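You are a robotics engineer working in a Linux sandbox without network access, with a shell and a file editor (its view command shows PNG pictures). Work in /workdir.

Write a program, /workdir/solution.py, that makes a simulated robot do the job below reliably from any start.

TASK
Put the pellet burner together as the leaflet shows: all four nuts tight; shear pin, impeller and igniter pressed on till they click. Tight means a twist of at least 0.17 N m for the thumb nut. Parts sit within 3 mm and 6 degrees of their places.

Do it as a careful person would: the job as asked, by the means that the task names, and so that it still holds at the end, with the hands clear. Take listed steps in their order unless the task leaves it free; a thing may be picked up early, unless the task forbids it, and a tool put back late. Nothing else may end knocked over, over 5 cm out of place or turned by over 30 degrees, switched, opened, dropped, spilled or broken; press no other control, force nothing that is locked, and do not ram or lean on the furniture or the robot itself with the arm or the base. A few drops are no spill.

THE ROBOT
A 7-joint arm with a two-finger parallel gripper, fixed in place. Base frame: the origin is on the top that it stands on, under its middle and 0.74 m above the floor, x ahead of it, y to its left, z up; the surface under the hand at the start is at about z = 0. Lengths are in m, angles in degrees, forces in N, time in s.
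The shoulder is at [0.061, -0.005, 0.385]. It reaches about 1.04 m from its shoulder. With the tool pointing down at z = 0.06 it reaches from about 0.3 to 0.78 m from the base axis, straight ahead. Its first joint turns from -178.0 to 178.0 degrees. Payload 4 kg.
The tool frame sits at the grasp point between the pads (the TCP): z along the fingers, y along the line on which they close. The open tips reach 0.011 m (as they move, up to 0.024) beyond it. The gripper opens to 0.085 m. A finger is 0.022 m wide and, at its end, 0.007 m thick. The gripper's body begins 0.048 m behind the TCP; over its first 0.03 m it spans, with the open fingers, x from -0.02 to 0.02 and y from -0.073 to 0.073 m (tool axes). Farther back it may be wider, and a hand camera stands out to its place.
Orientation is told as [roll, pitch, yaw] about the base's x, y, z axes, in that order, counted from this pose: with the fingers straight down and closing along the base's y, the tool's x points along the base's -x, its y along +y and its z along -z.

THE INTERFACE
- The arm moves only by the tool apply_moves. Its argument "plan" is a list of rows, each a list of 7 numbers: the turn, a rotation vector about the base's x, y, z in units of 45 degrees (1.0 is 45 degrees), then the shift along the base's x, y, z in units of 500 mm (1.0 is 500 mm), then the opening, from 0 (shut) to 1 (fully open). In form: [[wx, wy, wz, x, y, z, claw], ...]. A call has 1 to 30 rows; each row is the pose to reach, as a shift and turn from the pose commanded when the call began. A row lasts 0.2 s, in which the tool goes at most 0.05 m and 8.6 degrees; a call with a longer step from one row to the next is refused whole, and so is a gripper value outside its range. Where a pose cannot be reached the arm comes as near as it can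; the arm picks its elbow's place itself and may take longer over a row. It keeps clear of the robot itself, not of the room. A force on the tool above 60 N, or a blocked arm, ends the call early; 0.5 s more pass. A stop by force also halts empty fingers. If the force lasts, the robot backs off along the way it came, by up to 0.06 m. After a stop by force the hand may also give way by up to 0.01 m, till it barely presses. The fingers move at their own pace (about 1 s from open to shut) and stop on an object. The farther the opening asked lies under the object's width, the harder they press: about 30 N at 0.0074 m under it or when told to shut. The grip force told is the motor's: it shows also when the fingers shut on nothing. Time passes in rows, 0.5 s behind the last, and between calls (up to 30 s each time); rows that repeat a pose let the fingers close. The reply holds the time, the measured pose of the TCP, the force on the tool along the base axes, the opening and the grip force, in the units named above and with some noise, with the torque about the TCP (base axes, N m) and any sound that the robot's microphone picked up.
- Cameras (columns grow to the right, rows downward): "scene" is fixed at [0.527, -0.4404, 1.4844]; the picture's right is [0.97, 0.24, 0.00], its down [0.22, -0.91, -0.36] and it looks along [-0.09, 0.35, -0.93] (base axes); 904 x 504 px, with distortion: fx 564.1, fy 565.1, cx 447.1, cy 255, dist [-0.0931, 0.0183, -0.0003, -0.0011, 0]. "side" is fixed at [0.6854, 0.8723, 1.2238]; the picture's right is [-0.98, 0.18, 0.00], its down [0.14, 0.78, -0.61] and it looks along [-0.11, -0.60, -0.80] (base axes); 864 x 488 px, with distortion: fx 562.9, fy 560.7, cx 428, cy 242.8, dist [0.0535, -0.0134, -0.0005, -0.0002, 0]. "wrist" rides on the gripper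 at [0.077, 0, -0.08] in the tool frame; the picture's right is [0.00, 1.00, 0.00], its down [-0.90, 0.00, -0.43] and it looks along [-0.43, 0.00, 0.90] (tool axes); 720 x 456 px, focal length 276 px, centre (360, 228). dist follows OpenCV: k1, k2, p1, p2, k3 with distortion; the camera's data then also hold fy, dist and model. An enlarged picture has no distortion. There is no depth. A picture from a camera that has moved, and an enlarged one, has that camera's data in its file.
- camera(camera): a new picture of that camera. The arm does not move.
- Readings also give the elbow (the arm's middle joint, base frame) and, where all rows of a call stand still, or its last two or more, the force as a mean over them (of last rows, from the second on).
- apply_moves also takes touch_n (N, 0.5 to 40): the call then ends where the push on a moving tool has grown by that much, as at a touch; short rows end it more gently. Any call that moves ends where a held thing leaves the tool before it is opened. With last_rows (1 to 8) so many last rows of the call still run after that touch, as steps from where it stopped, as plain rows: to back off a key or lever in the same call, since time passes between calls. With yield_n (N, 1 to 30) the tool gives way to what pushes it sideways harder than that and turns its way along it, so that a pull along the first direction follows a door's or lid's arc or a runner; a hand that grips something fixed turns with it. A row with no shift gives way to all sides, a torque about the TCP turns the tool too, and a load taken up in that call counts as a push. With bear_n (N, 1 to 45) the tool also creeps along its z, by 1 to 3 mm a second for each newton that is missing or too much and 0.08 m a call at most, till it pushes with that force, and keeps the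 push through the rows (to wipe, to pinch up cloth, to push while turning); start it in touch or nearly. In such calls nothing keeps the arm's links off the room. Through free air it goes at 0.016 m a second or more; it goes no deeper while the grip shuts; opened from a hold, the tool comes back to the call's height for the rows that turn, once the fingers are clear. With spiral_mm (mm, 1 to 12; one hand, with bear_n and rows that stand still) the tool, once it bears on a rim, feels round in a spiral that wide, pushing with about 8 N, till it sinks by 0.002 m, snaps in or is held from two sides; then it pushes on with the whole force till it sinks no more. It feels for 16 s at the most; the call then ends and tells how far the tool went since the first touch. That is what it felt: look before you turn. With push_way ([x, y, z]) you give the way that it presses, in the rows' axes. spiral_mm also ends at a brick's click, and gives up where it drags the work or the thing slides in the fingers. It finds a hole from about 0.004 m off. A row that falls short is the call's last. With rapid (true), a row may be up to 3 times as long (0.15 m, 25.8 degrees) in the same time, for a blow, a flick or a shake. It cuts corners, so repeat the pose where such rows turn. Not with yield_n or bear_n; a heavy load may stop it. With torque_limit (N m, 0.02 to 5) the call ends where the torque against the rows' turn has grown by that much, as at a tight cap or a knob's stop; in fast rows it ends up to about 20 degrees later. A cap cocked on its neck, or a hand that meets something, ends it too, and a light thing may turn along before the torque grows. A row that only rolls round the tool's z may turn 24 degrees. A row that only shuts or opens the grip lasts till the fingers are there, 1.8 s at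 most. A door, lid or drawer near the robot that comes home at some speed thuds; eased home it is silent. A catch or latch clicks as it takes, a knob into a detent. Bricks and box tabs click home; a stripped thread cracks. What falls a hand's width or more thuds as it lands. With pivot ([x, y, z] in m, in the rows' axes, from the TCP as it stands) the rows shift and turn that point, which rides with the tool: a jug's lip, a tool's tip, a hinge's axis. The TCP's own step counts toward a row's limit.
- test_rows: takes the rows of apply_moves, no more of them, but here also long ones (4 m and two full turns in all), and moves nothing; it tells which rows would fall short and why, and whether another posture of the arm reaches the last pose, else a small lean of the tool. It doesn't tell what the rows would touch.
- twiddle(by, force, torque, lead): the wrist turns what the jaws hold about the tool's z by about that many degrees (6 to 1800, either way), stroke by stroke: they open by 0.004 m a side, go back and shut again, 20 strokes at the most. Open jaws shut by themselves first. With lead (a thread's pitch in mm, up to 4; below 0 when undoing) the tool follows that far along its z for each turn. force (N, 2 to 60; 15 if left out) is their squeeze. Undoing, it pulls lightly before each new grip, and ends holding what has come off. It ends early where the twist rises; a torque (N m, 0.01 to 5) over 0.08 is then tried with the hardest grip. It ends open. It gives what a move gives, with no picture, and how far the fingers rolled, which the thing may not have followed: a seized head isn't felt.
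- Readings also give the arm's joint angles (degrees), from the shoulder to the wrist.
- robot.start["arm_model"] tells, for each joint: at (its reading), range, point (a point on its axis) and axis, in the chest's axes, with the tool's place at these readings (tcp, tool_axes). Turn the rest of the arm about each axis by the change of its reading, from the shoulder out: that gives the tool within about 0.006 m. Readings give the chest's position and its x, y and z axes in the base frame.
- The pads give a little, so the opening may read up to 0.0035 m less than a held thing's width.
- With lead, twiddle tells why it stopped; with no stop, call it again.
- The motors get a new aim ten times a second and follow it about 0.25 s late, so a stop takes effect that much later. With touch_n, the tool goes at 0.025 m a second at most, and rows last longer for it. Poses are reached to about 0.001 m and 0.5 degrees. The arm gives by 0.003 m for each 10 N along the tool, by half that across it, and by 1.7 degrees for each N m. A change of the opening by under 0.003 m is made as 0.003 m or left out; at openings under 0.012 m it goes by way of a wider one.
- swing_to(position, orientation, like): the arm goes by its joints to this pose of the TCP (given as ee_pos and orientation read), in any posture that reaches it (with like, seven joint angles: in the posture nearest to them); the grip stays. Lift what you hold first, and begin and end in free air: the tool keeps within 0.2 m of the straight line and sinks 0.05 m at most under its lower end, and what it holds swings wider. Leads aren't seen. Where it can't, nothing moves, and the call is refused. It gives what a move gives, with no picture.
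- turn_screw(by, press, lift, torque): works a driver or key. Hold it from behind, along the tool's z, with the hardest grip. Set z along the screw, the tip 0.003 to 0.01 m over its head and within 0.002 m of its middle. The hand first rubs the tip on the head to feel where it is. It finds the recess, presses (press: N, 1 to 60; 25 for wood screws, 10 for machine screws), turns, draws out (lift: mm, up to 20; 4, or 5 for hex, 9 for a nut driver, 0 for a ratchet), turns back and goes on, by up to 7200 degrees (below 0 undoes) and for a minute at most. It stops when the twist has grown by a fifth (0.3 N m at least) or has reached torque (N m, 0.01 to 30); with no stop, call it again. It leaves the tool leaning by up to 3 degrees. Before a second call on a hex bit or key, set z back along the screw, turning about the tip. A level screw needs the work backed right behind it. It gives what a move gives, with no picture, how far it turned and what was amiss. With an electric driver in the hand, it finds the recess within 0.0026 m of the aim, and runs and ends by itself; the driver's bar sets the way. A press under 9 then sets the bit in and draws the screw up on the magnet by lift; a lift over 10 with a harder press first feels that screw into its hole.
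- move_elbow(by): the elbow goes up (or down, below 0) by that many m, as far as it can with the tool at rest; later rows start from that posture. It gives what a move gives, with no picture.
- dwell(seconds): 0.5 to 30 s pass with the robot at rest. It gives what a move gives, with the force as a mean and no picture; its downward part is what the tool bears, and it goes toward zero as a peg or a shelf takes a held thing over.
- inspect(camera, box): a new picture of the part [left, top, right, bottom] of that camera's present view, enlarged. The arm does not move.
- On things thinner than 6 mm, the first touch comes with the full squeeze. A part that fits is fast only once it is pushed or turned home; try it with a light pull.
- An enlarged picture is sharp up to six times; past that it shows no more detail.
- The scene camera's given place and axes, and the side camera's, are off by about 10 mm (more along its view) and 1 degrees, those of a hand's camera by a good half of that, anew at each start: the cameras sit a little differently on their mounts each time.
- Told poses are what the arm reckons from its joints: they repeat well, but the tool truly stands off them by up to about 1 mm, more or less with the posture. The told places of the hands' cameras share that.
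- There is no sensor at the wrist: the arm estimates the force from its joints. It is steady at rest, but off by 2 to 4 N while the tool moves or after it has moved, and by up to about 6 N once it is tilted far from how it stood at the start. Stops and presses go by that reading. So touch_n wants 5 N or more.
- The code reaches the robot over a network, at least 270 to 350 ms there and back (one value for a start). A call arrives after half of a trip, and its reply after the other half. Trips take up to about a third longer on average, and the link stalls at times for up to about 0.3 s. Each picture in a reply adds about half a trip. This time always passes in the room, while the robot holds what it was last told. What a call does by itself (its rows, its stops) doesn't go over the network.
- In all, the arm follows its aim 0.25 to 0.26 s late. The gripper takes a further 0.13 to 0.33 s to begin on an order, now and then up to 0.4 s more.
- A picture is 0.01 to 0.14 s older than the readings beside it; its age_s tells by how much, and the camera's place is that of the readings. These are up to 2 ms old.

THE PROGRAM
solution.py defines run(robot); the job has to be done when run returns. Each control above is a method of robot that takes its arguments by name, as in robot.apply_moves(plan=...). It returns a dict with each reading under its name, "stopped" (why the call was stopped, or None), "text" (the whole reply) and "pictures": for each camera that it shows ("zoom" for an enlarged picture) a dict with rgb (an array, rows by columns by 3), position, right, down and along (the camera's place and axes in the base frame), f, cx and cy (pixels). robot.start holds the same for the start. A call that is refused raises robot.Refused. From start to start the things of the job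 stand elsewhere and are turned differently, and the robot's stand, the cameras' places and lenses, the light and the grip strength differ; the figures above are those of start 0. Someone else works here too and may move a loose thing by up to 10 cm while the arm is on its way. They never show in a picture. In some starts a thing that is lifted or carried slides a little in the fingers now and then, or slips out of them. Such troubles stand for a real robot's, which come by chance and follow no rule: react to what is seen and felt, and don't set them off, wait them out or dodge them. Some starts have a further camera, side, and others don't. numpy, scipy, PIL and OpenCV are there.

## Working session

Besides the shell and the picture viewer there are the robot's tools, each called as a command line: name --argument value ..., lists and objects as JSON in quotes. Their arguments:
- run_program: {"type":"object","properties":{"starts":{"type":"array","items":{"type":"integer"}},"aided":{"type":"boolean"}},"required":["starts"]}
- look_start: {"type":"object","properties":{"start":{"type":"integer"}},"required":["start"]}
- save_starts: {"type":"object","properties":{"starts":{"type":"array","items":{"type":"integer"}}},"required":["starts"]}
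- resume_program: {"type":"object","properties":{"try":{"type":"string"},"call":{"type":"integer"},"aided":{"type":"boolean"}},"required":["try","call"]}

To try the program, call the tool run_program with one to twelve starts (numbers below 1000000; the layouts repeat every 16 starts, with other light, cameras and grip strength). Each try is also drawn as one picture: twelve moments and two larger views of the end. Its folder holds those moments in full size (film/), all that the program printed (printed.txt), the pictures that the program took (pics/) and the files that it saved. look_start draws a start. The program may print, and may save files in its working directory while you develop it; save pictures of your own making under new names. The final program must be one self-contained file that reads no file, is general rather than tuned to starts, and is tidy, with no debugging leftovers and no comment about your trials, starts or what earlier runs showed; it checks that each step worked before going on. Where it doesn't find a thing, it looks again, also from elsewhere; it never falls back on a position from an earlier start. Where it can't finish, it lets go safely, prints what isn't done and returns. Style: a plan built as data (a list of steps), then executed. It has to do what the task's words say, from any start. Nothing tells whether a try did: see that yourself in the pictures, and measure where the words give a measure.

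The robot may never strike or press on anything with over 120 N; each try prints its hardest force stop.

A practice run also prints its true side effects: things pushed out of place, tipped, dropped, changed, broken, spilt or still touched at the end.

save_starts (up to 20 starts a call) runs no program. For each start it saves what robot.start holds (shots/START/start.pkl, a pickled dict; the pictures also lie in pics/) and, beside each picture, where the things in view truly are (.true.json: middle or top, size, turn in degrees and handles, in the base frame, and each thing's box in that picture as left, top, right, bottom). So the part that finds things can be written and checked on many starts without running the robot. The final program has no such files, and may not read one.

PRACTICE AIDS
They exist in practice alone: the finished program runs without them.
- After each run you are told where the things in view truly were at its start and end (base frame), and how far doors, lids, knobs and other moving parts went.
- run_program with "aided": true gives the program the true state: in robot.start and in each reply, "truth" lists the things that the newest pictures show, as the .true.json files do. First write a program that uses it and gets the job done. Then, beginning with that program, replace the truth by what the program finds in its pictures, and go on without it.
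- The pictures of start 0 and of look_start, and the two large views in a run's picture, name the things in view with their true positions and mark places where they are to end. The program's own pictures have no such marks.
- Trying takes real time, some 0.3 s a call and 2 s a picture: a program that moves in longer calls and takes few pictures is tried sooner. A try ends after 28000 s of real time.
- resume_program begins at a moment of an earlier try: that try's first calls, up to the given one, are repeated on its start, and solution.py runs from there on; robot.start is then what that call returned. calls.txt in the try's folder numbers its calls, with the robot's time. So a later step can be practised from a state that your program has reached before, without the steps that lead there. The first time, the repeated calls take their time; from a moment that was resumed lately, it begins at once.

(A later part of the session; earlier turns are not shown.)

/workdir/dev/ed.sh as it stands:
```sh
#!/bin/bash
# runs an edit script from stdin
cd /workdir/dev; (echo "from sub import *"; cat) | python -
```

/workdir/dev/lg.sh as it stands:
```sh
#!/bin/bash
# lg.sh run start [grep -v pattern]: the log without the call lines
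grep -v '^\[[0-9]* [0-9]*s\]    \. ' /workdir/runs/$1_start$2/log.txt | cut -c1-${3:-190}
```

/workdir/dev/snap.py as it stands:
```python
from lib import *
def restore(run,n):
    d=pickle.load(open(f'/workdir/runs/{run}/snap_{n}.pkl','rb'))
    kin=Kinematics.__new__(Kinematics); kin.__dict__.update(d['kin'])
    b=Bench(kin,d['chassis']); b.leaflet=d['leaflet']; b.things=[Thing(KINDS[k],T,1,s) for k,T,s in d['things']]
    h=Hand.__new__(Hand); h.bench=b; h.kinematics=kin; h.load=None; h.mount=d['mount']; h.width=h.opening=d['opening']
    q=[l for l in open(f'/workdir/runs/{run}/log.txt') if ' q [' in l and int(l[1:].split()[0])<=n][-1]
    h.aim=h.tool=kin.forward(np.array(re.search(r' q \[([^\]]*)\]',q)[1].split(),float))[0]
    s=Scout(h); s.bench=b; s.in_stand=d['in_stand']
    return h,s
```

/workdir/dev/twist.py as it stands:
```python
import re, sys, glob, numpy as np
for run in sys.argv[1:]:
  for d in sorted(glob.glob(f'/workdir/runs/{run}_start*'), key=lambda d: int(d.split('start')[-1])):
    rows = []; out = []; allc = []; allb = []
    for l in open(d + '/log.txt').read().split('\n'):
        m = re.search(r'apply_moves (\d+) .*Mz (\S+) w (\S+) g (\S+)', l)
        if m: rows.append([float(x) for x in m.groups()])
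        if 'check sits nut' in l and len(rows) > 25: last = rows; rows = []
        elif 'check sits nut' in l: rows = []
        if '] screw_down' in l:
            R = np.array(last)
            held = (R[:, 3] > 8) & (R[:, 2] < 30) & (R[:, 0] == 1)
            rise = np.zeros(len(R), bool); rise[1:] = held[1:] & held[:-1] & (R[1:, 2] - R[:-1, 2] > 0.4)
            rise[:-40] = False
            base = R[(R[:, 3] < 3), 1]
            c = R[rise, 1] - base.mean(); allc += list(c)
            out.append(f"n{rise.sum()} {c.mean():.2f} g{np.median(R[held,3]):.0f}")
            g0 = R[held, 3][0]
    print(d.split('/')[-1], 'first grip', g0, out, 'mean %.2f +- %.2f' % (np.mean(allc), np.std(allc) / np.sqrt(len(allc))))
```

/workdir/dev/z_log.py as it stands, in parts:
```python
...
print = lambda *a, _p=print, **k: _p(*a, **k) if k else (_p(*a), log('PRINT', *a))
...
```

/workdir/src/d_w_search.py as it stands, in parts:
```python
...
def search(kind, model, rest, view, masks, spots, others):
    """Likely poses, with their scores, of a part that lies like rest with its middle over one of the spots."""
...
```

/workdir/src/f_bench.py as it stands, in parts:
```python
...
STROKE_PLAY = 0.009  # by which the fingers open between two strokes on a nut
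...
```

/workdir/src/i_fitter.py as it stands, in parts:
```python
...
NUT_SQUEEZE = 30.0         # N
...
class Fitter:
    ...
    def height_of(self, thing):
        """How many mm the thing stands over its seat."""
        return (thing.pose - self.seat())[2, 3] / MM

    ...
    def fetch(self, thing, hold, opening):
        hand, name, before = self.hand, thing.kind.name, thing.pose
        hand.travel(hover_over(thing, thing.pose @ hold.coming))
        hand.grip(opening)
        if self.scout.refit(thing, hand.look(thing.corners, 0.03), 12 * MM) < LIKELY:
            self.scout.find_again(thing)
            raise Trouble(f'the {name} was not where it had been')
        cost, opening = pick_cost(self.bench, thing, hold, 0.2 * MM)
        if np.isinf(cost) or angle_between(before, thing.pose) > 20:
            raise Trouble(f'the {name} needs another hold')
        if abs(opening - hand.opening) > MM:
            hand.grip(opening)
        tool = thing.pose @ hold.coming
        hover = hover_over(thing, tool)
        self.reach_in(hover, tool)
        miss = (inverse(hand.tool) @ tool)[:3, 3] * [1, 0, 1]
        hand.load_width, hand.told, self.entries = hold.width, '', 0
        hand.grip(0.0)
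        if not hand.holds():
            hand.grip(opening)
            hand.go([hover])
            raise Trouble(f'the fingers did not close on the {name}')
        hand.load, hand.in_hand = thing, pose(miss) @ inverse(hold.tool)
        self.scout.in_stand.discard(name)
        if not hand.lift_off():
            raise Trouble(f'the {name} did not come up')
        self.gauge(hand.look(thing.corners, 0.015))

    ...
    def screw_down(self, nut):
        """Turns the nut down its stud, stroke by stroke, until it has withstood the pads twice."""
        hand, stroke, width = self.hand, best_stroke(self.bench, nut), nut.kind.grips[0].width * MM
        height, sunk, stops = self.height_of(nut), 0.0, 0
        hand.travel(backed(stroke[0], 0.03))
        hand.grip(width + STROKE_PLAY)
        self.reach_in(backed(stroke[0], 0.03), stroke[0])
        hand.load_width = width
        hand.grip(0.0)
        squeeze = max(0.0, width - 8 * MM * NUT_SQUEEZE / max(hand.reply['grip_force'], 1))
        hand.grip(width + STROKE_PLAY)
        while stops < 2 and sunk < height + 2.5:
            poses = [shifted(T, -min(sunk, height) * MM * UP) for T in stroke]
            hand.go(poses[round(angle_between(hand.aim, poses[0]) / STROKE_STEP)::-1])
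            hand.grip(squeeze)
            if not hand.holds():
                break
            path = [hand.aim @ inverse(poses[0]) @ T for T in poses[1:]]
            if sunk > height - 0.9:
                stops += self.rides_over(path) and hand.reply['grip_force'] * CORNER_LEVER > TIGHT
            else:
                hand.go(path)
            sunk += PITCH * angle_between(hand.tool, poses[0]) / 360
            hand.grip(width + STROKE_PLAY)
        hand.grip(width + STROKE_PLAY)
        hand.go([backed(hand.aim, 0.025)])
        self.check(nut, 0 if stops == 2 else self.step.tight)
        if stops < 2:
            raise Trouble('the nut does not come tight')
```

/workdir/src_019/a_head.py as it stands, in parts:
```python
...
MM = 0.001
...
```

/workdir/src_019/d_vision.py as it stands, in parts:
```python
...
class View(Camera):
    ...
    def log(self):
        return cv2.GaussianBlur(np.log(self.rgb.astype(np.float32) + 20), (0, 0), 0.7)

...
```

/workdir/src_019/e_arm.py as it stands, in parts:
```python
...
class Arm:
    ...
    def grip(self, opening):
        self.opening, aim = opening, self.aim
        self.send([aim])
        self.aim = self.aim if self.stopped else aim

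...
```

View /workdir/runs/022_start41/film.png

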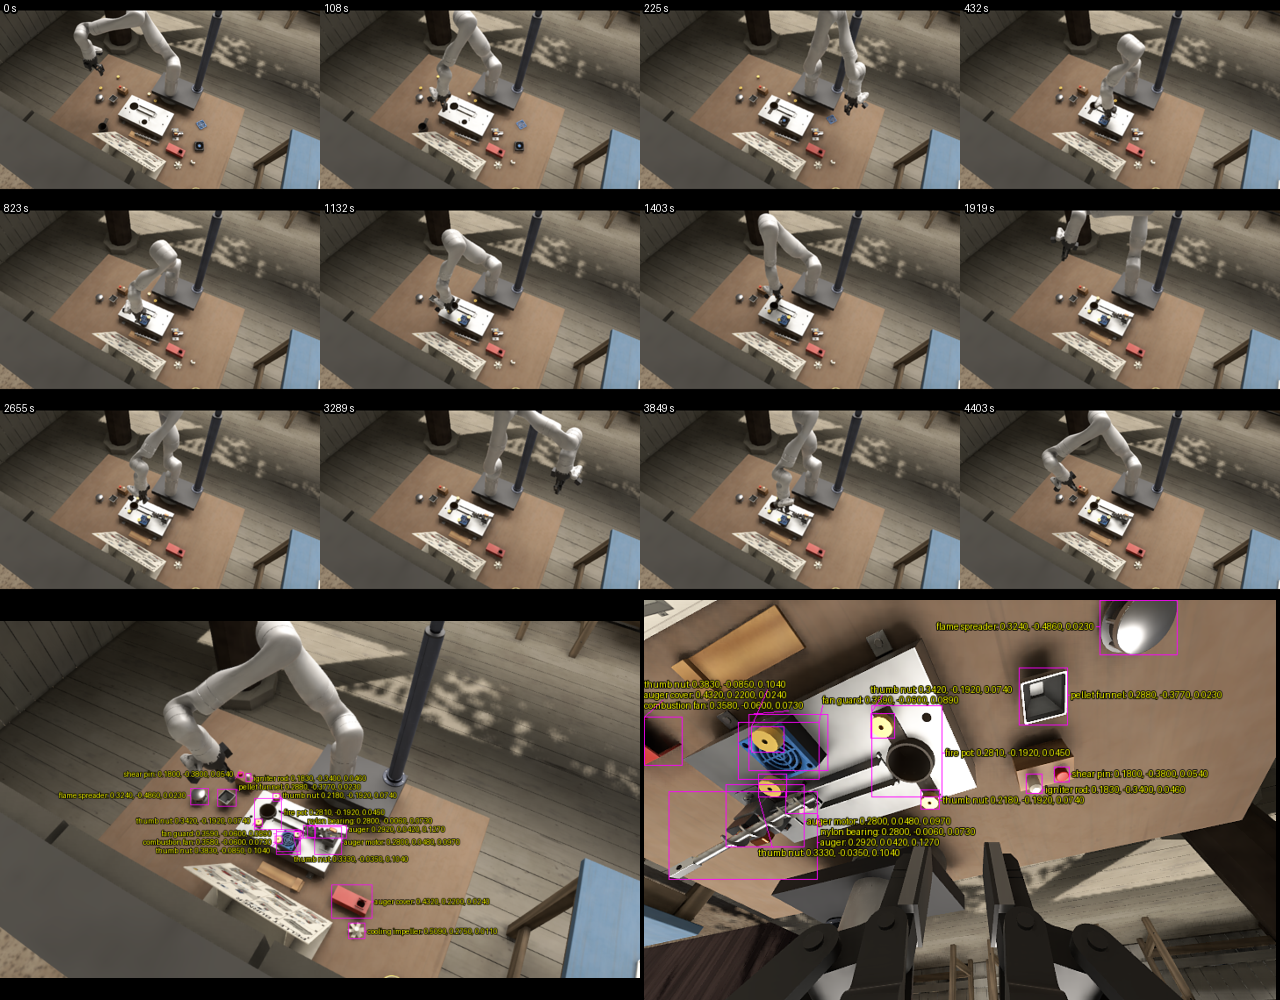

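```bash
cd /workdir; dev/lg.sh 022 41 175 | awk '/FIT auger/,0' | head -120; python dev/twist.py 022 2>&1 | cut -c1-150; grep -il "crack" runs/022*/log.txt
```

```text
[839 1622s] FIT auger snap 839
[839 1622s] choose == auger hold (26.3 -0.0 18.6 | [  0. -25.] 180.0) w 12 cost 2.5 open 26 cpu 3
[845 1636s] refit auger 1.18 (434.6 84.5 21.4 | [-16.    0.4] -84.7) d[ 0.48 -0.97 -0.24] r[-0.04  0.1   0.04]  
[850 1646s] gauge d[-1.14  0.19 -0.16] r[  0.06 -15.44  -0.16] m [0.57 0.54]  
[857 1664s] sink by 28.0 -> -66.1 off [-221.97  336.92] 
[860 1668s] refit auger 1.18 (56.7 359.6 14.0 | [-15.8  -0.1] 60.5) d[-2.66  0.89  0.34] r[ -7.75 -13.75   0.5 ]  
[860 1668s] lay_aside  cpu 3
[860 1668s] choose == auger hold (26.3 -1.9 18.5 | [ -6.5 -24.8  -1.4] -177.2) w 12 cost 3.4 open 27 cpu 4
[866 1681s] refit auger 1.15 (56.5 360.2 14.1 | [-15.7  -0.1] 60.5) d[-0.14  0.65  0.11] r[ 0.02  0.09 -0.01]  
[871 1692s] gauge d[ 0.3   0.27 -0.13] r[-0.15  0.16 -0.43] m [0.64 0.58]  
[877 1705s] gauge d[-0.81 -0.25 -0.29] r[ 1.99 -9.44 -0.24] m [0.69 0.55]  
[878 1705s] sight_seat d[-0.42 -1.51 -0.53] r[0.   0.   0.05] mouth [0. 0.] m [0.64 0.29] 
[880 1708s] gauge d[-0.52  0.07 -0.72] r[-2.34 -3.94  0.44] m [0.65 0.55]  
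[881 1708s] sight_seat d[0.07 0.24 0.25] r[ 0.    0.   -0.14] mouth [0. 0.] m [0.68 0.29] 
[881 1708s] PRINT auger: the auger cannot be fitted as it is held
[884 1717s] PRINT auger: a swing was stopped: the held thing left the tool; the commanded pose is now the measured one
[887 1720s] refit auger 0.46 (298.1 105.5 183.4 | [-2.2  2.9] -62.1) d[0. 0. 0.] r[-0.  0.  0.]  
[893 1726s] refit cover 0.97 (433.0 219.0 0.4 | [ 0.2 -0.4] -90.2) d[-1.12  0.69  0.06] r[-0.53  0.46 -0.24]  
[896 1732s] refit auger 0.43 (305.6 -68.7 109.7 | [24.3  2.3 -0.5] 91.4) d[0. 0. 0.] r[0. 0. 0.]  
[902 1738s] refit rest 1.15 (461.7 -40.9 -0.2 | [-0.  -0.3] -90.1) d[0.79 0.2  3.59] r[ 1.59 -2.14  0.33]  
[905 1746s] refit auger 0.49 (307.7 -70.6 116.9 | [19.3  3.7 -0.6] 92.4) d[0. 0. 0.] r[0. 0. 0.]  
[905 1746s] refit auger 0.47 (304.0 -87.8 103.1 | [ 3.9  3.1 -0.1] 94.4) d[0. 0. 0.] r[0. 0. 0.]  
[905 1746s] refit auger 0.50 (313.3 -54.4 98.0 | [14.3  2.6 -0.3] 91.5) d[0. 0. 0.] r[0. 0. 0.]  
[911 1753s] refit cover 1.01 (433.3 219.5 -0.3 | [ 0.3 -0.2] -90.1) d[ 0.3   0.49 -0.73] r[ 0.22 -0.12  0.11]  
[911 1753s] refit rest 1.13 (461.6 -40.7 -0.8 | [ 0.4 -0.5] -90.0) d[-0.11  0.18 -0.59] r[-0.22 -0.44  0.11]  
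[914 1759s] refit auger 0.39 (318.5 -115.4 82.7 | [ 9.9 -0. ] 92.7) d[0. 0. 0.] r[0. 0. 0.]  
[914 1759s] refit auger 0.44 (321.8 -113.3 89.7 | [-4.2 -3.4 -0.1] 87.8) d[0. 0. 0.] r[0. 0. 0.]  
[914 1759s] refit auger 0.45 (320.4 -107.7 93.7 | [11.6 -2.8  0.3] 81.8) d[0. 0. 0.] r[0. 0. 0.]  
[949 1809s] refit auger 0.60 (413.3 -61.5 17.0 | [ 0.  -0.4] 94.8) d[0. 0. 0.] r[0. 0. 0.]  
[952 1815s] refit auger 0.47 (333.2 96.4 111.2 | [13.4 -7.6  0.9] 177.3) d[0. 0. 0.] r[0. 0. 0.]  
[959 1825s] REFUSED swing_to it found no way there; nothing moved
[960 1828s] REFUSED swing_to it found no way there; nothing moved
[961 1830s] REFUSED swing_to it found no way there; nothing moved
[989 1871s] refit auger 0.47 (266.0 -117.3 74.7 | [27.9 -0.3] 89.6) d[0. 0. 0.] r[0. 0. 0.]  
[989 1871s] refit auger 0.45 (271.5 -71.8 89.9 | [-24.1  -0.6  -0.1] 87.1) d[0. 0. 0.] r[0. 0. 0.]  
[989 1871s] refit auger 0.65 (278.2 130.6 124.7 | [-130.     6.5   14.1] -87.0) d[ -1.38 201.6   30.77] r[-156.22    0.24  -61.14]  
[992 1879s] refit auger 0.39 (278.2 130.6 124.7 | [-130.     6.5   14.1] -87.0) d[0. 0. 0.] r[0. 0. 0.]  
[995 1884s] refit auger 0.57 (292.4 -118.9 117.6 | [6.1 0.2] 89.9) d[0. 0. 0.] r[0. 0. 0.]  
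[995 1884s] refit auger 0.47 (273.7 -89.0 87.6 | [ 8.2  2.8 -0.2] 78.1) d[0. 0. 0.] r[0. 0. 0.]  
[995 1884s] refit auger 0.44 (281.1 -90.0 74.9 | [13.8 -0.8] 90.1) d[0. 0. 0.] r[0. 0. 0.]  
[995 1884s] refit auger 0.66 (291.7 134.8 148.2 | [ 60.4  18.8 -11.1] -92.5) d[13.41  4.22 23.53] r[  0.49 160.07  46.88]  
[998 1895s] refit auger 0.46 (291.7 134.8 148.2 | [ 60.4  18.8 -11.1] -92.5) d[0. 0. 0.] r[0. 0. 0.]  
[1001 1902s] refit auger 0.47 (307.6 -91.2 100.7 | [ 5.6 -2.6  0.1] -89.9) d[0. 0. 0.] r[0. 0. 0.]  
[1001 1902s] refit auger 0.26 (336.3 -59.0 75.6 | [ 2.1 -0.7] -103.0) d[0. 0. 0.] r[0. 0. 0.]  
[1036 1953s] refit auger 0.62 (398.6 -82.5 88.9 | [5.5 1.1] 93.2) d[0. 0. 0.] r[0. 0. 0.]  
[1036 1953s] survey stations 20 spreader:1.15 fan:1.03 nut:1.19 nut:1.16 funnel:1.09 bearing:1.16 nut:1.19 nut:1.16 cover:1.01 impeller:0.96 pot:1.08 motor:0.99 mug:0.80 stand
[1036 1953s] look_round [336.12  33.74 179.26] cpu 61
[1036 1953s] FIT bearing snap 1036
[1044 1967s] refit bearing 0.36 (281.1 -16.7 63.0 | [ 0.1 -0.5] 85.0) d[0. 0. 0.] r[0. 0. 0.]  
[1050 1976s] refit motor 0.69 (280.5 64.3 60.3 | [-0.2  0.2] -89.6) d[-0.13  0.78 -0.02] r[ 0.11  0.21 -0.09]  
[1050 1976s] refit rest 1.48 (461.1 -40.4 -0.5 | [-2.2 -0.3] -90.3) d[-0.54  0.32  0.32] r[ 0.17  2.65 -0.35]  
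[1053 1990s] refit bearing 0.80 (301.9 80.9 73.6 | [96.8  4.4 -5. ] 89.2) d[-34.18  -9.79   0.72] r[  4.51   3.37 179.48]  
[1053 1990s] refit bearing 0.98 (316.1 82.3 85.5 | [177.   -0.2   8.5] -89.7) d[-6.51 -7.7  -0.3 ] r[-5.73  6.39  0.77]  
[1053 1990s] refit bearing 0.82 (329.6 92.7 62.8 | [-6.4  2.8  0.2] 90.0) d[4.85 0.24 1.29] r[-8.46 -1.44  0.33]  
[1056 1995s] refit bearing 0.36 (316.1 82.3 85.5 | [177.   -0.2   8.5] -89.7) d[0. 0. 0.] r[0. 0. 0.]  
[1059 2000s] refit bearing 0.65 (313.3 79.6 63.3 | [0.7 6.5] 88.9) d[-16.24 -13.12   0.5 ] r[-3.66  7.14 -1.73]  
[1062 2004s] refit bearing 0.38 (313.3 79.6 63.3 | [0.7 6.5] 88.9) d[0. 0. 0.] r[0. 0. 0.]  
[1066 2010s] refit bearing 0.33 (258.6 -97.6 86.3 | [-2.4 -1.3] 0.3) d[0. 0. 0.] r[0. 0. 0.]  
[1069 2014s] refit auger 0.43 (257.9 -196.6 99.9 | [0.7 0.2] 90.0) d[0. 0. 0.] r[0. 0. 0.]  
[1069 2014s] refit auger 0.40 (265.7 -135.2 75.3 | [6.5 1.1] 90.1) d[0. 0. 0.] r[0. 0. 0.]  
[1072 2021s] refit bearing 1.03 (279.3 96.8 90.7 | [-179.1   -0.1  -12. ] -90.0) d[3.14 7.04 3.09] r[-8.33 -0.37  0.41]  
[1072 2021s] refit bearing 0.53 (285.1 89.7 59.1 | [-1.6 -0.4] 174.5) d[0. 0. 0.] r[0. 0. 0.]  
[1072 2021s] refit bearing 1.05 (292.5 95.0 77.1 | [90.6 -6.1  6.1] -90.0) d[  4.98 -17.53   2.21] r[ -5.85  -6.42 -83.68]  
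[1072 2021s] refit bearing 0.82 (300.4 79.4 84.7 | [81.7  3.7 -3.2] -92.9) d[16.75  5.93 -1.76] r[10.66  2.33 92.46]  
[1075 2027s] refit bearing 0.52 (292.5 95.0 77.1 | [90.6 -6.1  6.1] -90.0) d[0. 0. 0.] r[0. 0. 0.]  
[1078 2033s] refit auger 0.54 (267.5 -127.4 84.8 | [4.5 0.8] 80.9) d[0. 0. 0.] r[0. 0. 0.]  
[1078 2033s] refit auger 0.39 (271.0 -86.8 75.9 | [-0.7  1.3] 85.5) d[0. 0. 0.] r[0. 0. 0.]  
[1084 2042s] refit motor 0.68 (280.5 63.9 59.7 | [-0.1  0. ] -89.7) d[ 0.07 -0.39 -0.51] r[-0.15 -0.07 -0.09]  
[1084 2042s] refit rest 1.42 (461.3 -40.7 -0.6 | [-2.  -0.3] -90.3) d[ 0.23 -0.34 -0.13] r[-0.01 -0.23 -0.03]  
[1087 2053s] refit bearing 0.68 (316.1 94.8 93.9 | [-176.2   -0.3   -9.7] -89.8) d[-13.93  -3.44  -1.67] r[ 2.32 -2.    0.4 ]  
[1087 2053s] refit bearing 0.92 (303.7 82.3 82.8 | [99.2  4.7 -5.5] 90.1) d[-15.62   1.36   1.19] r[ -2.67   4.38 -79.94]  
[1087 2053s] refit bearing 0.67 (324.6 71.5 73.1 | [-6.2  9.4  0.5] 0.6) d[ -6.74 -13.8    1.77] r[2.35 5.02 0.76]  
[1090 2058s] refit bearing 0.73 (323.1 86.6 81.7 | [95.1  5.9 -6.5] 0.4) d[19.46  4.26 -1.07] r[ -4.28  -2.07 -89.22]  
[1093 2064s] refit auger 0.50 (251.3 95.0 75.0 | [-9.  -1.7 -0.1] 0.4) d[0. 0. 0.] r[0. 0. 0.]  
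[1096 2069s] refit auger 0.40 (264.0 21.7 107.6 | [-3.2  1.5] -94.1) d[0. 0. 0.] r[0. 0. 0.]  
[1096 2069s] refit auger 0.58 (259.0 -106.0 89.2 | [ 7.2 -0.4] 89.6) d[0. 0. 0.] r[0. 0. 0.]  
[1102 2078s] refit motor 0.63 (280.4 63.8 59.8 | [-0.2  0. ] -89.7) d[-0.1  -0.08  0.08] r[-0.    0.12 -0.  ]  
[1102 2078s] refit rest 1.43 (461.2 -40.8 -0.5 | [-2.  -0.3] -90.4) d[-0.06 -0.04  0.03] r[ 0.01 -0.01 -0.03]  
[1102 2078s] refit bearing 0.93 (318.5 62.0 82.8 | [99.3  5.2 -6.1] -178.9) d[ -4.65 -24.59   1.05] r[  -1.13   -6.46 -179.68]  
[1105 2088s] refit auger 0.39 (264.5 23.4 108.8 | [-3.5  1.2] -94.4) d[0. 0. 0.] r[0. 0. 0.]  
[1123 2107s] REFUSED swing_to it found no way there; nothing moved
[1124 2112s] REFUSED swing_to it found no way there; nothing moved
[1125 2114s] REFUSED swing_to it found no way there; nothing moved
[1140 2136s] refit auger 0.71 (376.1 93.8 78.9 | [94.3 -2.6  2.8] 179.7) d[136.37  -3.23  -4.35] r[  -1.68 -141.03 -106.08]  
[1143 2142s] refit auger 0.67 (328.5 99.1 70.4 | [-51.6  -7.6  -3.7] 173.8) d[-47.58   5.38  -8.53] r[145.57  -6.42 -17.09]  
[1143 2142s] survey stations 25 spreader:1.15 fan:1.03 nut:1.19 nut:1.16 funnel:1.09 nut:1.19 nut:1.16 cover:1.01 impeller:0.96 pot:1.08 motor:0.63 mug:0.80 stand:1.06 igniter
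[1143 2142s] look_round [281.12 -16.8   76.81] cpu 41
[1143 2142s] PRINT bearing: the bearing does not sit in its place
[1143 2142s] FIT bearing snap 1143
[1143 2142s] choose == bearing NONE 
[1146 2149s] refit bearing 0.73 (322.9 96.4 75.0 | [90.   0.5 -0.5] -0.4) d[ 4.4  34.42 -7.79] r[-10.12  14.64 178.23]  
[1146 2149s] choose == bearing NONE cpu 3
[1146 2149s] PRINT bearing: the bearing can be neither held nor pushed
[1146 2149s] FIT bearing snap 1146
[1146 2149s] choose == bearing NONE cpu 3
[1149 2165s] refit bearing 0.69 (300.8 74.4 75.4 | [ 92.2  11.7 -12.3] 91.6) d[-22.11 -21.98   0.36] r[-9.46 13.63 91.05]  
[1149 2165s] choose == bearing NONE cpu 2
[1149 2165s] PRINT bearing: the bearing can be neither held nor pushed
[1149 2165s] FIT bearing snap 1149
[1149 2165s] choose == bearing NONE cpu 2
[1152 2178s] refit bearing 0.68 (306.1 81.9 76.0 | [95.8  7.4 -8.2] 90.0) d[5.31 7.52 0.67] r[ 5.39  3.26 -2.27]  
[1152 2178s] choose == bearing NONE cpu 2
[1152 2178s] PRINT bearing: the bearing can be neither held nor pushed
[1152 2178s] FIT bearing snap 1152
[1152 2178s] choose == bearing NONE cpu 2
[1155 2189s] refit bearing 0.72 (302.4 80.2 75.0 | [90.2  1.  -1. ] 90.4) d[-3.68 -1.71 -1.  ] r[ 8.6  -5.79  0.91]  
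[1155 2189s] choose == bearing NONE 
[1155 2189s] PRINT bearing: the bearing can be neither held nor pushed
[1155 2189s] FIT bearing snap 1155
[1155 2189s] choose == bearing NONE 
[1158 2199s] refit bearing 0.43 (302.4 80.2 75.0 | [90.2  1.  -1. ] 90.4) d[0. 0. 0.] r[0. 0. 0.]  
[1164 2205s] refit cover 1.04 (432.9 219.3 -0.0 | [-0.  -0.2] -90.2) d[-0.34 -0.19  0.32] r[-0.03  0.38 -0.18]  
[1164 2205s] refit rest 1.23 (461.5 -40.8 -0.4 | [-0.4 -0.2] -90.2) d[ 0.23 -0.08  0.14] r[ 0.07 -1.59  0.2 ]  
[1164 2205s] refit auger 0.27 (328.5 99.1 70.4 | [-51.6  -7.6  -3.7] 173.8) d[0. 0. 0.] r[0. 0. 0.]  
[1167 2215s] refit bearing 0.60 (377.7 98.7 99.7 | [-179.4   -0.   -13.7] -90.0) d[0. 0. 0.] r[0. 0. 0.]  
[1167 2215s] refit bearing 0.57 (394.8 85.2 65.9 | [-85.2 -57.3 -84.9] 111.9) d[0. 0. 0.] r[0. 0. 0.]  
[1167 2215s] refit bearing 0.62 (400.3 85.5 73.5 | [-15.1 -69.3 -10.5] 17.4) d[ 21.4  -15.46  -2.39] r[-13.1    3.55 -88.83]  
[1167 2215s] refit bearing 0.58 (377.8 94.4 72.1 | [0.  8.7] 90.0) d[0. 0. 0.] r[0. 0. 0.]  
[1170 2223s] refit bearing 0.55 (400.3 85.5 73.5 | [-15.1 -69.3 -10.5] 17.4) d[0. 0. 0.] r[0. 0. 0.]  
[1173 2230s] refit bearing 0.73 (228.4 94.1 67.4 | [11.4 11.8 -1.2] 90.0) d[6.45 0.56 0.89] r[-3.19 -1.83  0.76]  
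022_start38 first grip 43.0 ['n5 0.12 g24', 'n4 0.15 g24', 'n5 0.20 g22', 'n5 0.20 g22'] mean 0.17 +- 0.02
022_start39 first grip 43.0 ['n4 0.25 g20', 'n6 0.16 g25', 'n7 0.21 g24', 'n6 0.32 g22'] mean 0.23 +- 0.02
022_start40 first grip 44.0 ['n4 0.27 g26', 'n4 0.33 g24', 'n3 0.27 g27', 'n3 0.28 g26'] mean 0.29 +- 0.03
022_start41 first grip 34.0 ['n4 0.18 g24', 'n5 0.16 g20', 'n4 0.22 g23', 'n4 0.22 g20'] mean 0.19 +- 0.02
022_start42 first grip 34.0 ['n3 0.06 g20', 'n3 0.16 g19', 'n4 0.19 g20', 'n3 0.23 g20'] mean 0.16 +- 0.02
022_start43 first grip 29.0 ['n4 0.22 g28', 'n4 0.21 g28', 'n3 0.34 g28', 'n2 0.29 g28'] mean 0.26 +- 0.02
022_start44 first grip 28.0 ['n3 0.18 g27', 'n3 0.21 g27', 'n5 0.23 g27', 'n3 0.36 g27'] mean 0.25 +- 0.02
022_start45 first grip 38.0 ['n3 0.15 g21', 'n2 0.15 g22', 'n5 0.12 g22', 'n9 0.23 g19'] mean 0.18 +- 0.02
022_start46 first grip 43.0 ['n4 0.18 g21', 'n4 0.22 g20', 'n3 0.21 g22', 'n6 0.32 g20'] mean 0.24 +- 0.02
022_start47 first grip 42.0 ['n5 0.20 g20', 'n4 0.13 g20', 'n4 0.20 g20', 'n4 0.19 g17'] mean 0.18 +- 0.02
022_start48 first grip 26.0 ['n4 0.26 g22', 'n3 0.31 g22', 'n3 0.37 g22', 'n8 0.31 g22'] mean 0.31 +- 0.02
022_start49 first grip 40.0 ['n5 0.18 g22', 'n7 0.22 g21', 'n3 0.15 g20', 'n4 0.20 g21'] mean 0.20 +- 0.02
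```

```bash
cd /workdir; dev/ed.sh <<'E'
sub('src/i_fitter.py', """        hand.grip(0.0)
        squeeze = max(0.0, width - 8 * MM * NUT_SQUEEZE / max(hand.reply['grip_force'], 1))
        hand.grip(width + STROKE_PLAY)
""", "")
sub('src/i_fitter.py', """        height, sunk, stops = self.height_of(nut), 0.0, 0
""", """        height, sunk, stops, squeeze = self.height_of(nut), 0.0, 0, width - 7.4 * MM
""")
sub('src/i_fitter.py', """                break
            path =""", """                break
            squeeze = max(0.0, squeeze + (hand.reply['grip_force'] - NUT_SQUEEZE) * 0.12 * MM)
            path =""")
E
cat > dev/augers.py <<'E'
import re,glob,sys,numpy as np
for d in sorted(glob.glob('/workdir/runs/01[6789]_*')+glob.glob('/workdir/runs/02*_*')):
    try: L=open(d+'/log.txt').read().split('\n')
    except OSError: continue
    out=[]; on=False; g=0
    for l in L:
        m=re.search(r' g (\d+)',l)
        if m: g=max(g,int(m[1])) if on else 0
        if 'FIT' in l: on='FIT auger' in l
        if not on: continue
        m=re.search(r'== auger hold \((\S+) (\S+) (\S+) \| (\[[^\]]*\]) (\S+)\) w (\d+)',l)
        if m: out.append(f"| w{m[6]}"+(f" x{float(m[1]):.0f} {m[4].replace(' ','')}" if m[6]=='12' else ''))
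        m=re.search(r'gauge d\[[^\]]*\] r\[([^\]]*)\]',l)
        if m: out.append('%.0f'%np.linalg.norm(np.array(m[1].split(),float)))
        if 'lay_aside' in l: out.append('P')
        if 'check sits' in l: out.append('OK')
        if 'PRINT' in l and 'left' in l: out.append('DROP')
        if g and out: G=g
    if out: print(d.split('/')[-1],'g',G,' '.join(out)[:170])
E
python dev/augers.py
```

```text
016_start10 g 38 | w26 1 0 OK
016_start3 g 35 | w26 0 0 OK OK
016_start5 g 34 | w26 1 1 OK OK
016_start8 g 34 | w26 | w26 | w26 | w26 | w26 | w26 | w26 0 0 3 0 DROP | w12 x16 [180.-0.] | w26 0 P | w26 0 1 OK
017_start0 g 30 | w26 1 0 OK
017_start10 g 38 | w26 1 0 OK
017_start5 g 34 | w26 1 0 OK
017_start6 g 36 | w26 1 1 OK
017_start8 g 34 | w26 0 P | w12 x19 [6.0.] 1 P | w12 x19 [6.0.] 0 P | w12 x21 [0.5.] | w12 x19 [6.0.] 1 P | w12 x19 [6.0.] 0 P | w12 x19 [6.0.] 0 P | w12 x19 [6.0.] 0 P | w26 0 2 1 OK
017_start9 g 31 | w12 x26 [0.-25.] 1 4 0 | w26 0 0 OK
019_start19 g 41 | w26 2 DROP | w26 | w26 0 P | w26 1 2 OK
019_start20 g 30 | w26 0 0 OK
019_start22 g 29 | w26 1 0 OK
019_start23 g 34 | w26 1 1 OK
019_start25 g 36 | w12 x28 [0.-30.] 15 P | w12 x28 [-6.8-29.8-1.8] 21 P | w26 0 1 OK
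019_start27 g 28 | w26 1 0 OK
019_start28 g 27 | w26 1 1 OK
019_start29 g 36 | w26 1 1 OK
019_start30 g 34 | w26 1 0 OK
019_start31 g 33 | w26 2 2 0 OK
020_start16 g 43 | w26 0 0 OK
020_start17 g 45 | w26 1 0 OK
020_start18 g 27 | w26 0 2 1 OK
020_start21 g 27 | w26 1 0 OK
020_start24 g 34 | w26 | w26 0 P | w26 0 P | w26 1 P | w26 1 P | w26 1 P | w12 x26 [0.-25.] 0 9 P | w26 1 1 OK
020_start26 g 38 | w26 1 0 OK
020_start32 g 38 | w12 x16 [0.0.] 0 4 0 OK
020_start33 g 33 | w26 1 0 OK
020_start34 g 43 | w26 0 1 OK
020_start35 g 39 | w26 1 0 OK
020_start36 g 26 | w26 1 0 OK
020_start37 g 45 | w26 1 0 OK
022_start38 g 43 | w26 2 0 OK
022_start39 g 44 | w26 1 1 OK
022_start40 g 46 | w26 | w26 1 P | w26 | w26 9 P | w26 1 2 OK
022_start41 g 37 | w12 x26 [0.-25.] 15 P | w12 x26 [-6.5-24.8-1.4] 0 10 5 DROP
022_start42 g 34 | w26 1 2 OK
022_start43 g 30 | w26 2 1 OK
022_start44 g 28 | w26 1 0 OK
022_start45 g 38 | w26 1 0 OK
022_start46 g 43 | w26 2 0 OK
022_start47 g 42 | w26 0 0 OK
022_start48 g 26 | w26 1 0 OK
022_start49 g 40 | w26 1 1 OK
```

```bash
cd /workdir; cat dev/leads.py; cat dev/fallen.py | head -50; ls runs/022_start41/pics | wc -l; ls runs/022_start41/pics | sed -n 1,6p; grep -n "^\[\(88[0-9]\|89[0-9]\|90[0-5]\) " runs/022_start41/log.txt | cut -c1-170; sed -n 884,906p runs/022_start41/calls.txt | tr '\n' ';'
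```

```text
from pano import *
from snap import restore
run,snap,lo,hi,name=sys.argv[1],int(sys.argv[2]),int(sys.argv[3]),int(sys.argv[4]),sys.argv[5]
h,s=restore(run,snap); ch,V=panos(run,lo,hi); b=s.bench
b.things=[t for t in b.things if t.kind.name!=name or t.seated is not None]
if len(sys.argv)>6: s.handled.add(name)
s.missing=lambda:[KINDS[name]]
for n,v in V:
    t0=time.process_time(); s.leads=[]; s.note_leads(v,v.eye,0.55)
    L=[l for l in sorted(s.leads,key=lambda l:-l.score) if not any(overlap(l,o) for o in b.things)]
    print(n,f'{time.process_time()-t0:.1f}s',[(round(l.score,2),(l.middle*1e3).round().astype(int).tolist(),round(tilt_of(l.pose))) for l in L[:4]])
from plan import *
def case(a):
    name,ri,k,seed=a; rng=np.random.default_rng(seed); b,h=world(k); t0=time.time()
    for step in PLAN:
        f=Fitter(h,step)
        if not b.named(step.part): return f'{name} {k} missing'
        th=b.named(step.part)[0]
        if step.part==name: break
        th.pose=f.seat(); th.seated=inverse(b.chassis)@th.pose
    if name=='nut': b.things=[t for t in b.things if t.kind.name!='nut' or t is th]
    rest=th.kind.rests[ri]; at=th.middle*[1,1,0]
    for _ in range(300):
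        T=pose(at+np.r_[rng.normal(0,.03,2),0],yaw=rng.uniform(0,360))@shifted(rest,-apply(rest,th.kind.model.middle)*[1,1,0])
        if free_round(b,th,T)>0.001: break
    th.pose=T; fr=free_round(b,th,T)
    try: s=do(b,f)[0]
    except Trouble as e: s='TROUBLE '+str(e)
    return f'{name:9s} rest {ri} {tilt_of(rest):3.0f} k {k:2d} seed {seed} free {fr*1e3:2.0f} {time.time()-t0:3.0f}s {s}'
if __name__=='__main__':
    names=sys.argv[3:] or ['nut','pin','igniter','funnel','bearing','impeller','spreader','cover','motor','pot','fan']
    n,procs=int(sys.argv[1]),int(sys.argv[2]); rng=np.random.default_rng(1)
    jobs=[(name,ri,int(rng.integers(16)),int(rng.integers(1000))) for name in names for ri,r in enumerate(KINDS[name].rests) if tilt_of(r)>5 for _ in range(n)]
    from multiprocessing import Pool
    for r in Pool(procs).imap(case,jobs): print(r,flush=True)
1282
000_scene.json
000_scene.png
000_side.json
000_side.png
000_wrist.json
000_wrist.png
899:[880 1708s] gauge d[-0.52  0.07 -0.72] r[-2.34 -3.94  0.44] m [0.65 0.55]  
900:[881 1708s] sight_seat d[0.07 0.24 0.25] r[ 0.    0.   -0.14] mouth [0. 0.] m [0.68 0.29] 
901:[881 1708s] PRINT auger: the auger cannot be fitted as it is held
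902:[882 1712s]    . apply_moves 11 {'touch_n': 16.0} p [281.5  -2.4 178.8] F [-1.  1. -1.] Mz -0.08 w 12.1 g 35 q [-13  21   9 142 -36  30 -34]  
903:[883 1715s]    . apply_moves 1  p [280.8  -2.7 204.3] F [-0. -1. -1.] Mz -0.19 w 12.1 g 35 q [-10  16  13 140 -30  36 -41]  
904:[884 1717s]    . swing_to   p [309.3  86.1 205.3] F [-3. -1. -0.] Mz -0.32 w 0.0 g 28 q [ 10  20   8 131 -24  40 -45] STOP stopped: the held thing left the tool; the 
905:[884 1717s] PRINT auger: a swing was stopped: the held thing left the tool; the commanded pose is now the measured one
906:[885 1718s]    . apply_moves 1  p [309.1  85.6 205.2] F [-2. -1. -0.] Mz -0.30 w 22.0 g 0 q [ 10  20   8 132 -24  39 -45]  mean force: [-2.33, -1.15, -0.36]
907:[886 1720s]    . apply_moves 3  p [314.7  76.2 244.2] F [-1. -1.  1.] Mz -0.21 w 22.0 g 0 q [ 10  15  10 128 -20  48 -48]  
908:[887 1720s] refit auger 0.46 (298.1 105.5 183.4 | [-2.2  2.9] -62.1) d[0. 0. 0.] r[-0.  0.  0.]  
909:[888 1725s]    . swing_to   p [360.6  37.3 257.1] F [-2. -2. -1.] Mz -0.01 w 22.0 g 0 q [  8   6   1 135   0  27   1]  
910:[889 1726s]    . apply_moves 1  p [360.1  38.1 255.8] F [-2. -2. -1.] Mz -0.07 w 22.0 g 0 q [  8   6   1 136   0  27   0]  
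911:[893 1726s] refit cover 0.97 (433.0 219.0 0.4 | [ 0.2 -0.4] -90.2) d[-1.12  0.69  0.06] r[-0.53  0.46 -0.24]  
912:[894 1731s]    . swing_to   p [304.7  13.  265.6] F [ 1. -1. -0.] Mz 0.01 w 22.0 g 0 q [  6  -4   3 142   0  29   0]  
913:[895 1732s]    . apply_moves 1  p [305.   13.2 265.5] F [ 0. -1. -0.] Mz 0.01 w 22.0 g 0 q [  6  -4   3 142   0  29   0]  
914:[896 1732s] refit auger 0.43 (305.6 -68.7 109.7 | [24.3  2.3 -0.5] 91.4) d[0. 0. 0.] r[0. 0. 0.]  
915:[897 1737s]    . swing_to   p [366.5 106.3 245.2] F [ 0. -2.  0.] Mz -0.06 w 22.0 g 0 q [ 17  16  -2 122   1  42  48]  
916:[898 1738s]    . apply_moves 1  p [365.6 105.8 246.6] F [ 0. -1.  0.] Mz 0.03 w 22.0 g 0 q [ 17  16  -2 122   0  42  47]  
917:[902 1738s] refit rest 1.15 (461.7 -40.9 -0.2 | [-0.  -0.3] -90.1) d[0.79 0.2  3.59] r[ 1.59 -2.14  0.33]  
918:[903 1745s]    . swing_to   p [305.9  11.6 270.8] F [-1.  0. -1.] Mz 0.01 w 22.0 g 0 q [  2  -4   0 142  -1  31   1]  
919:[904 1746s]    . apply_moves 1  p [305.2  11.1 270.6] F [-1. -0. -1.] Mz -0.10 w 22.0 g 0 q [  2  -4   0 142   0  31   0]  
920:[905 1746s] refit auger 0.49 (307.7 -70.6 116.9 | [19.3  3.7 -0.6] 92.4) d[0. 0. 0.] r[0. 0. 0.]  
921:[905 1746s] refit auger 0.47 (304.0 -87.8 103.1 | [ 3.9  3.1 -0.1] 94.4) d[0. 0. 0.] r[0. 0. 0.]  
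922:[905 1746s] refit auger 0.50 (313.3 -54.4 98.0 | [14.3  2.6 -0.3] 91.5) d[0. 0. 0.] r[0. 0. 0.]  
884 1716.8 s swing_to;885 1718.4 s apply_moves;886 1719.8 s apply_moves;887 1720.1 s inspect;888 1724.7 s swing_to;889 1725.8 s apply_moves;890 1726.0 s inspect;891 1726.5 s inspect;892 1726.9 s inspect;893 1727.4 s inspect;894 1730.9 s swing_to;895 1731.9 s apply_moves;896 1732.2 s inspect;897 1737.1 s swing_to;898 1738.1 s apply_moves;899 1738.4 s inspect;900 1738.8 s inspect;901 1739.3 s inspect;902 1739.8 s inspect;903 1744.8 s swing_to;904 1745.8 s apply_moves;905 1746.2 s inspect;906 1751.9 s swing_to;
```

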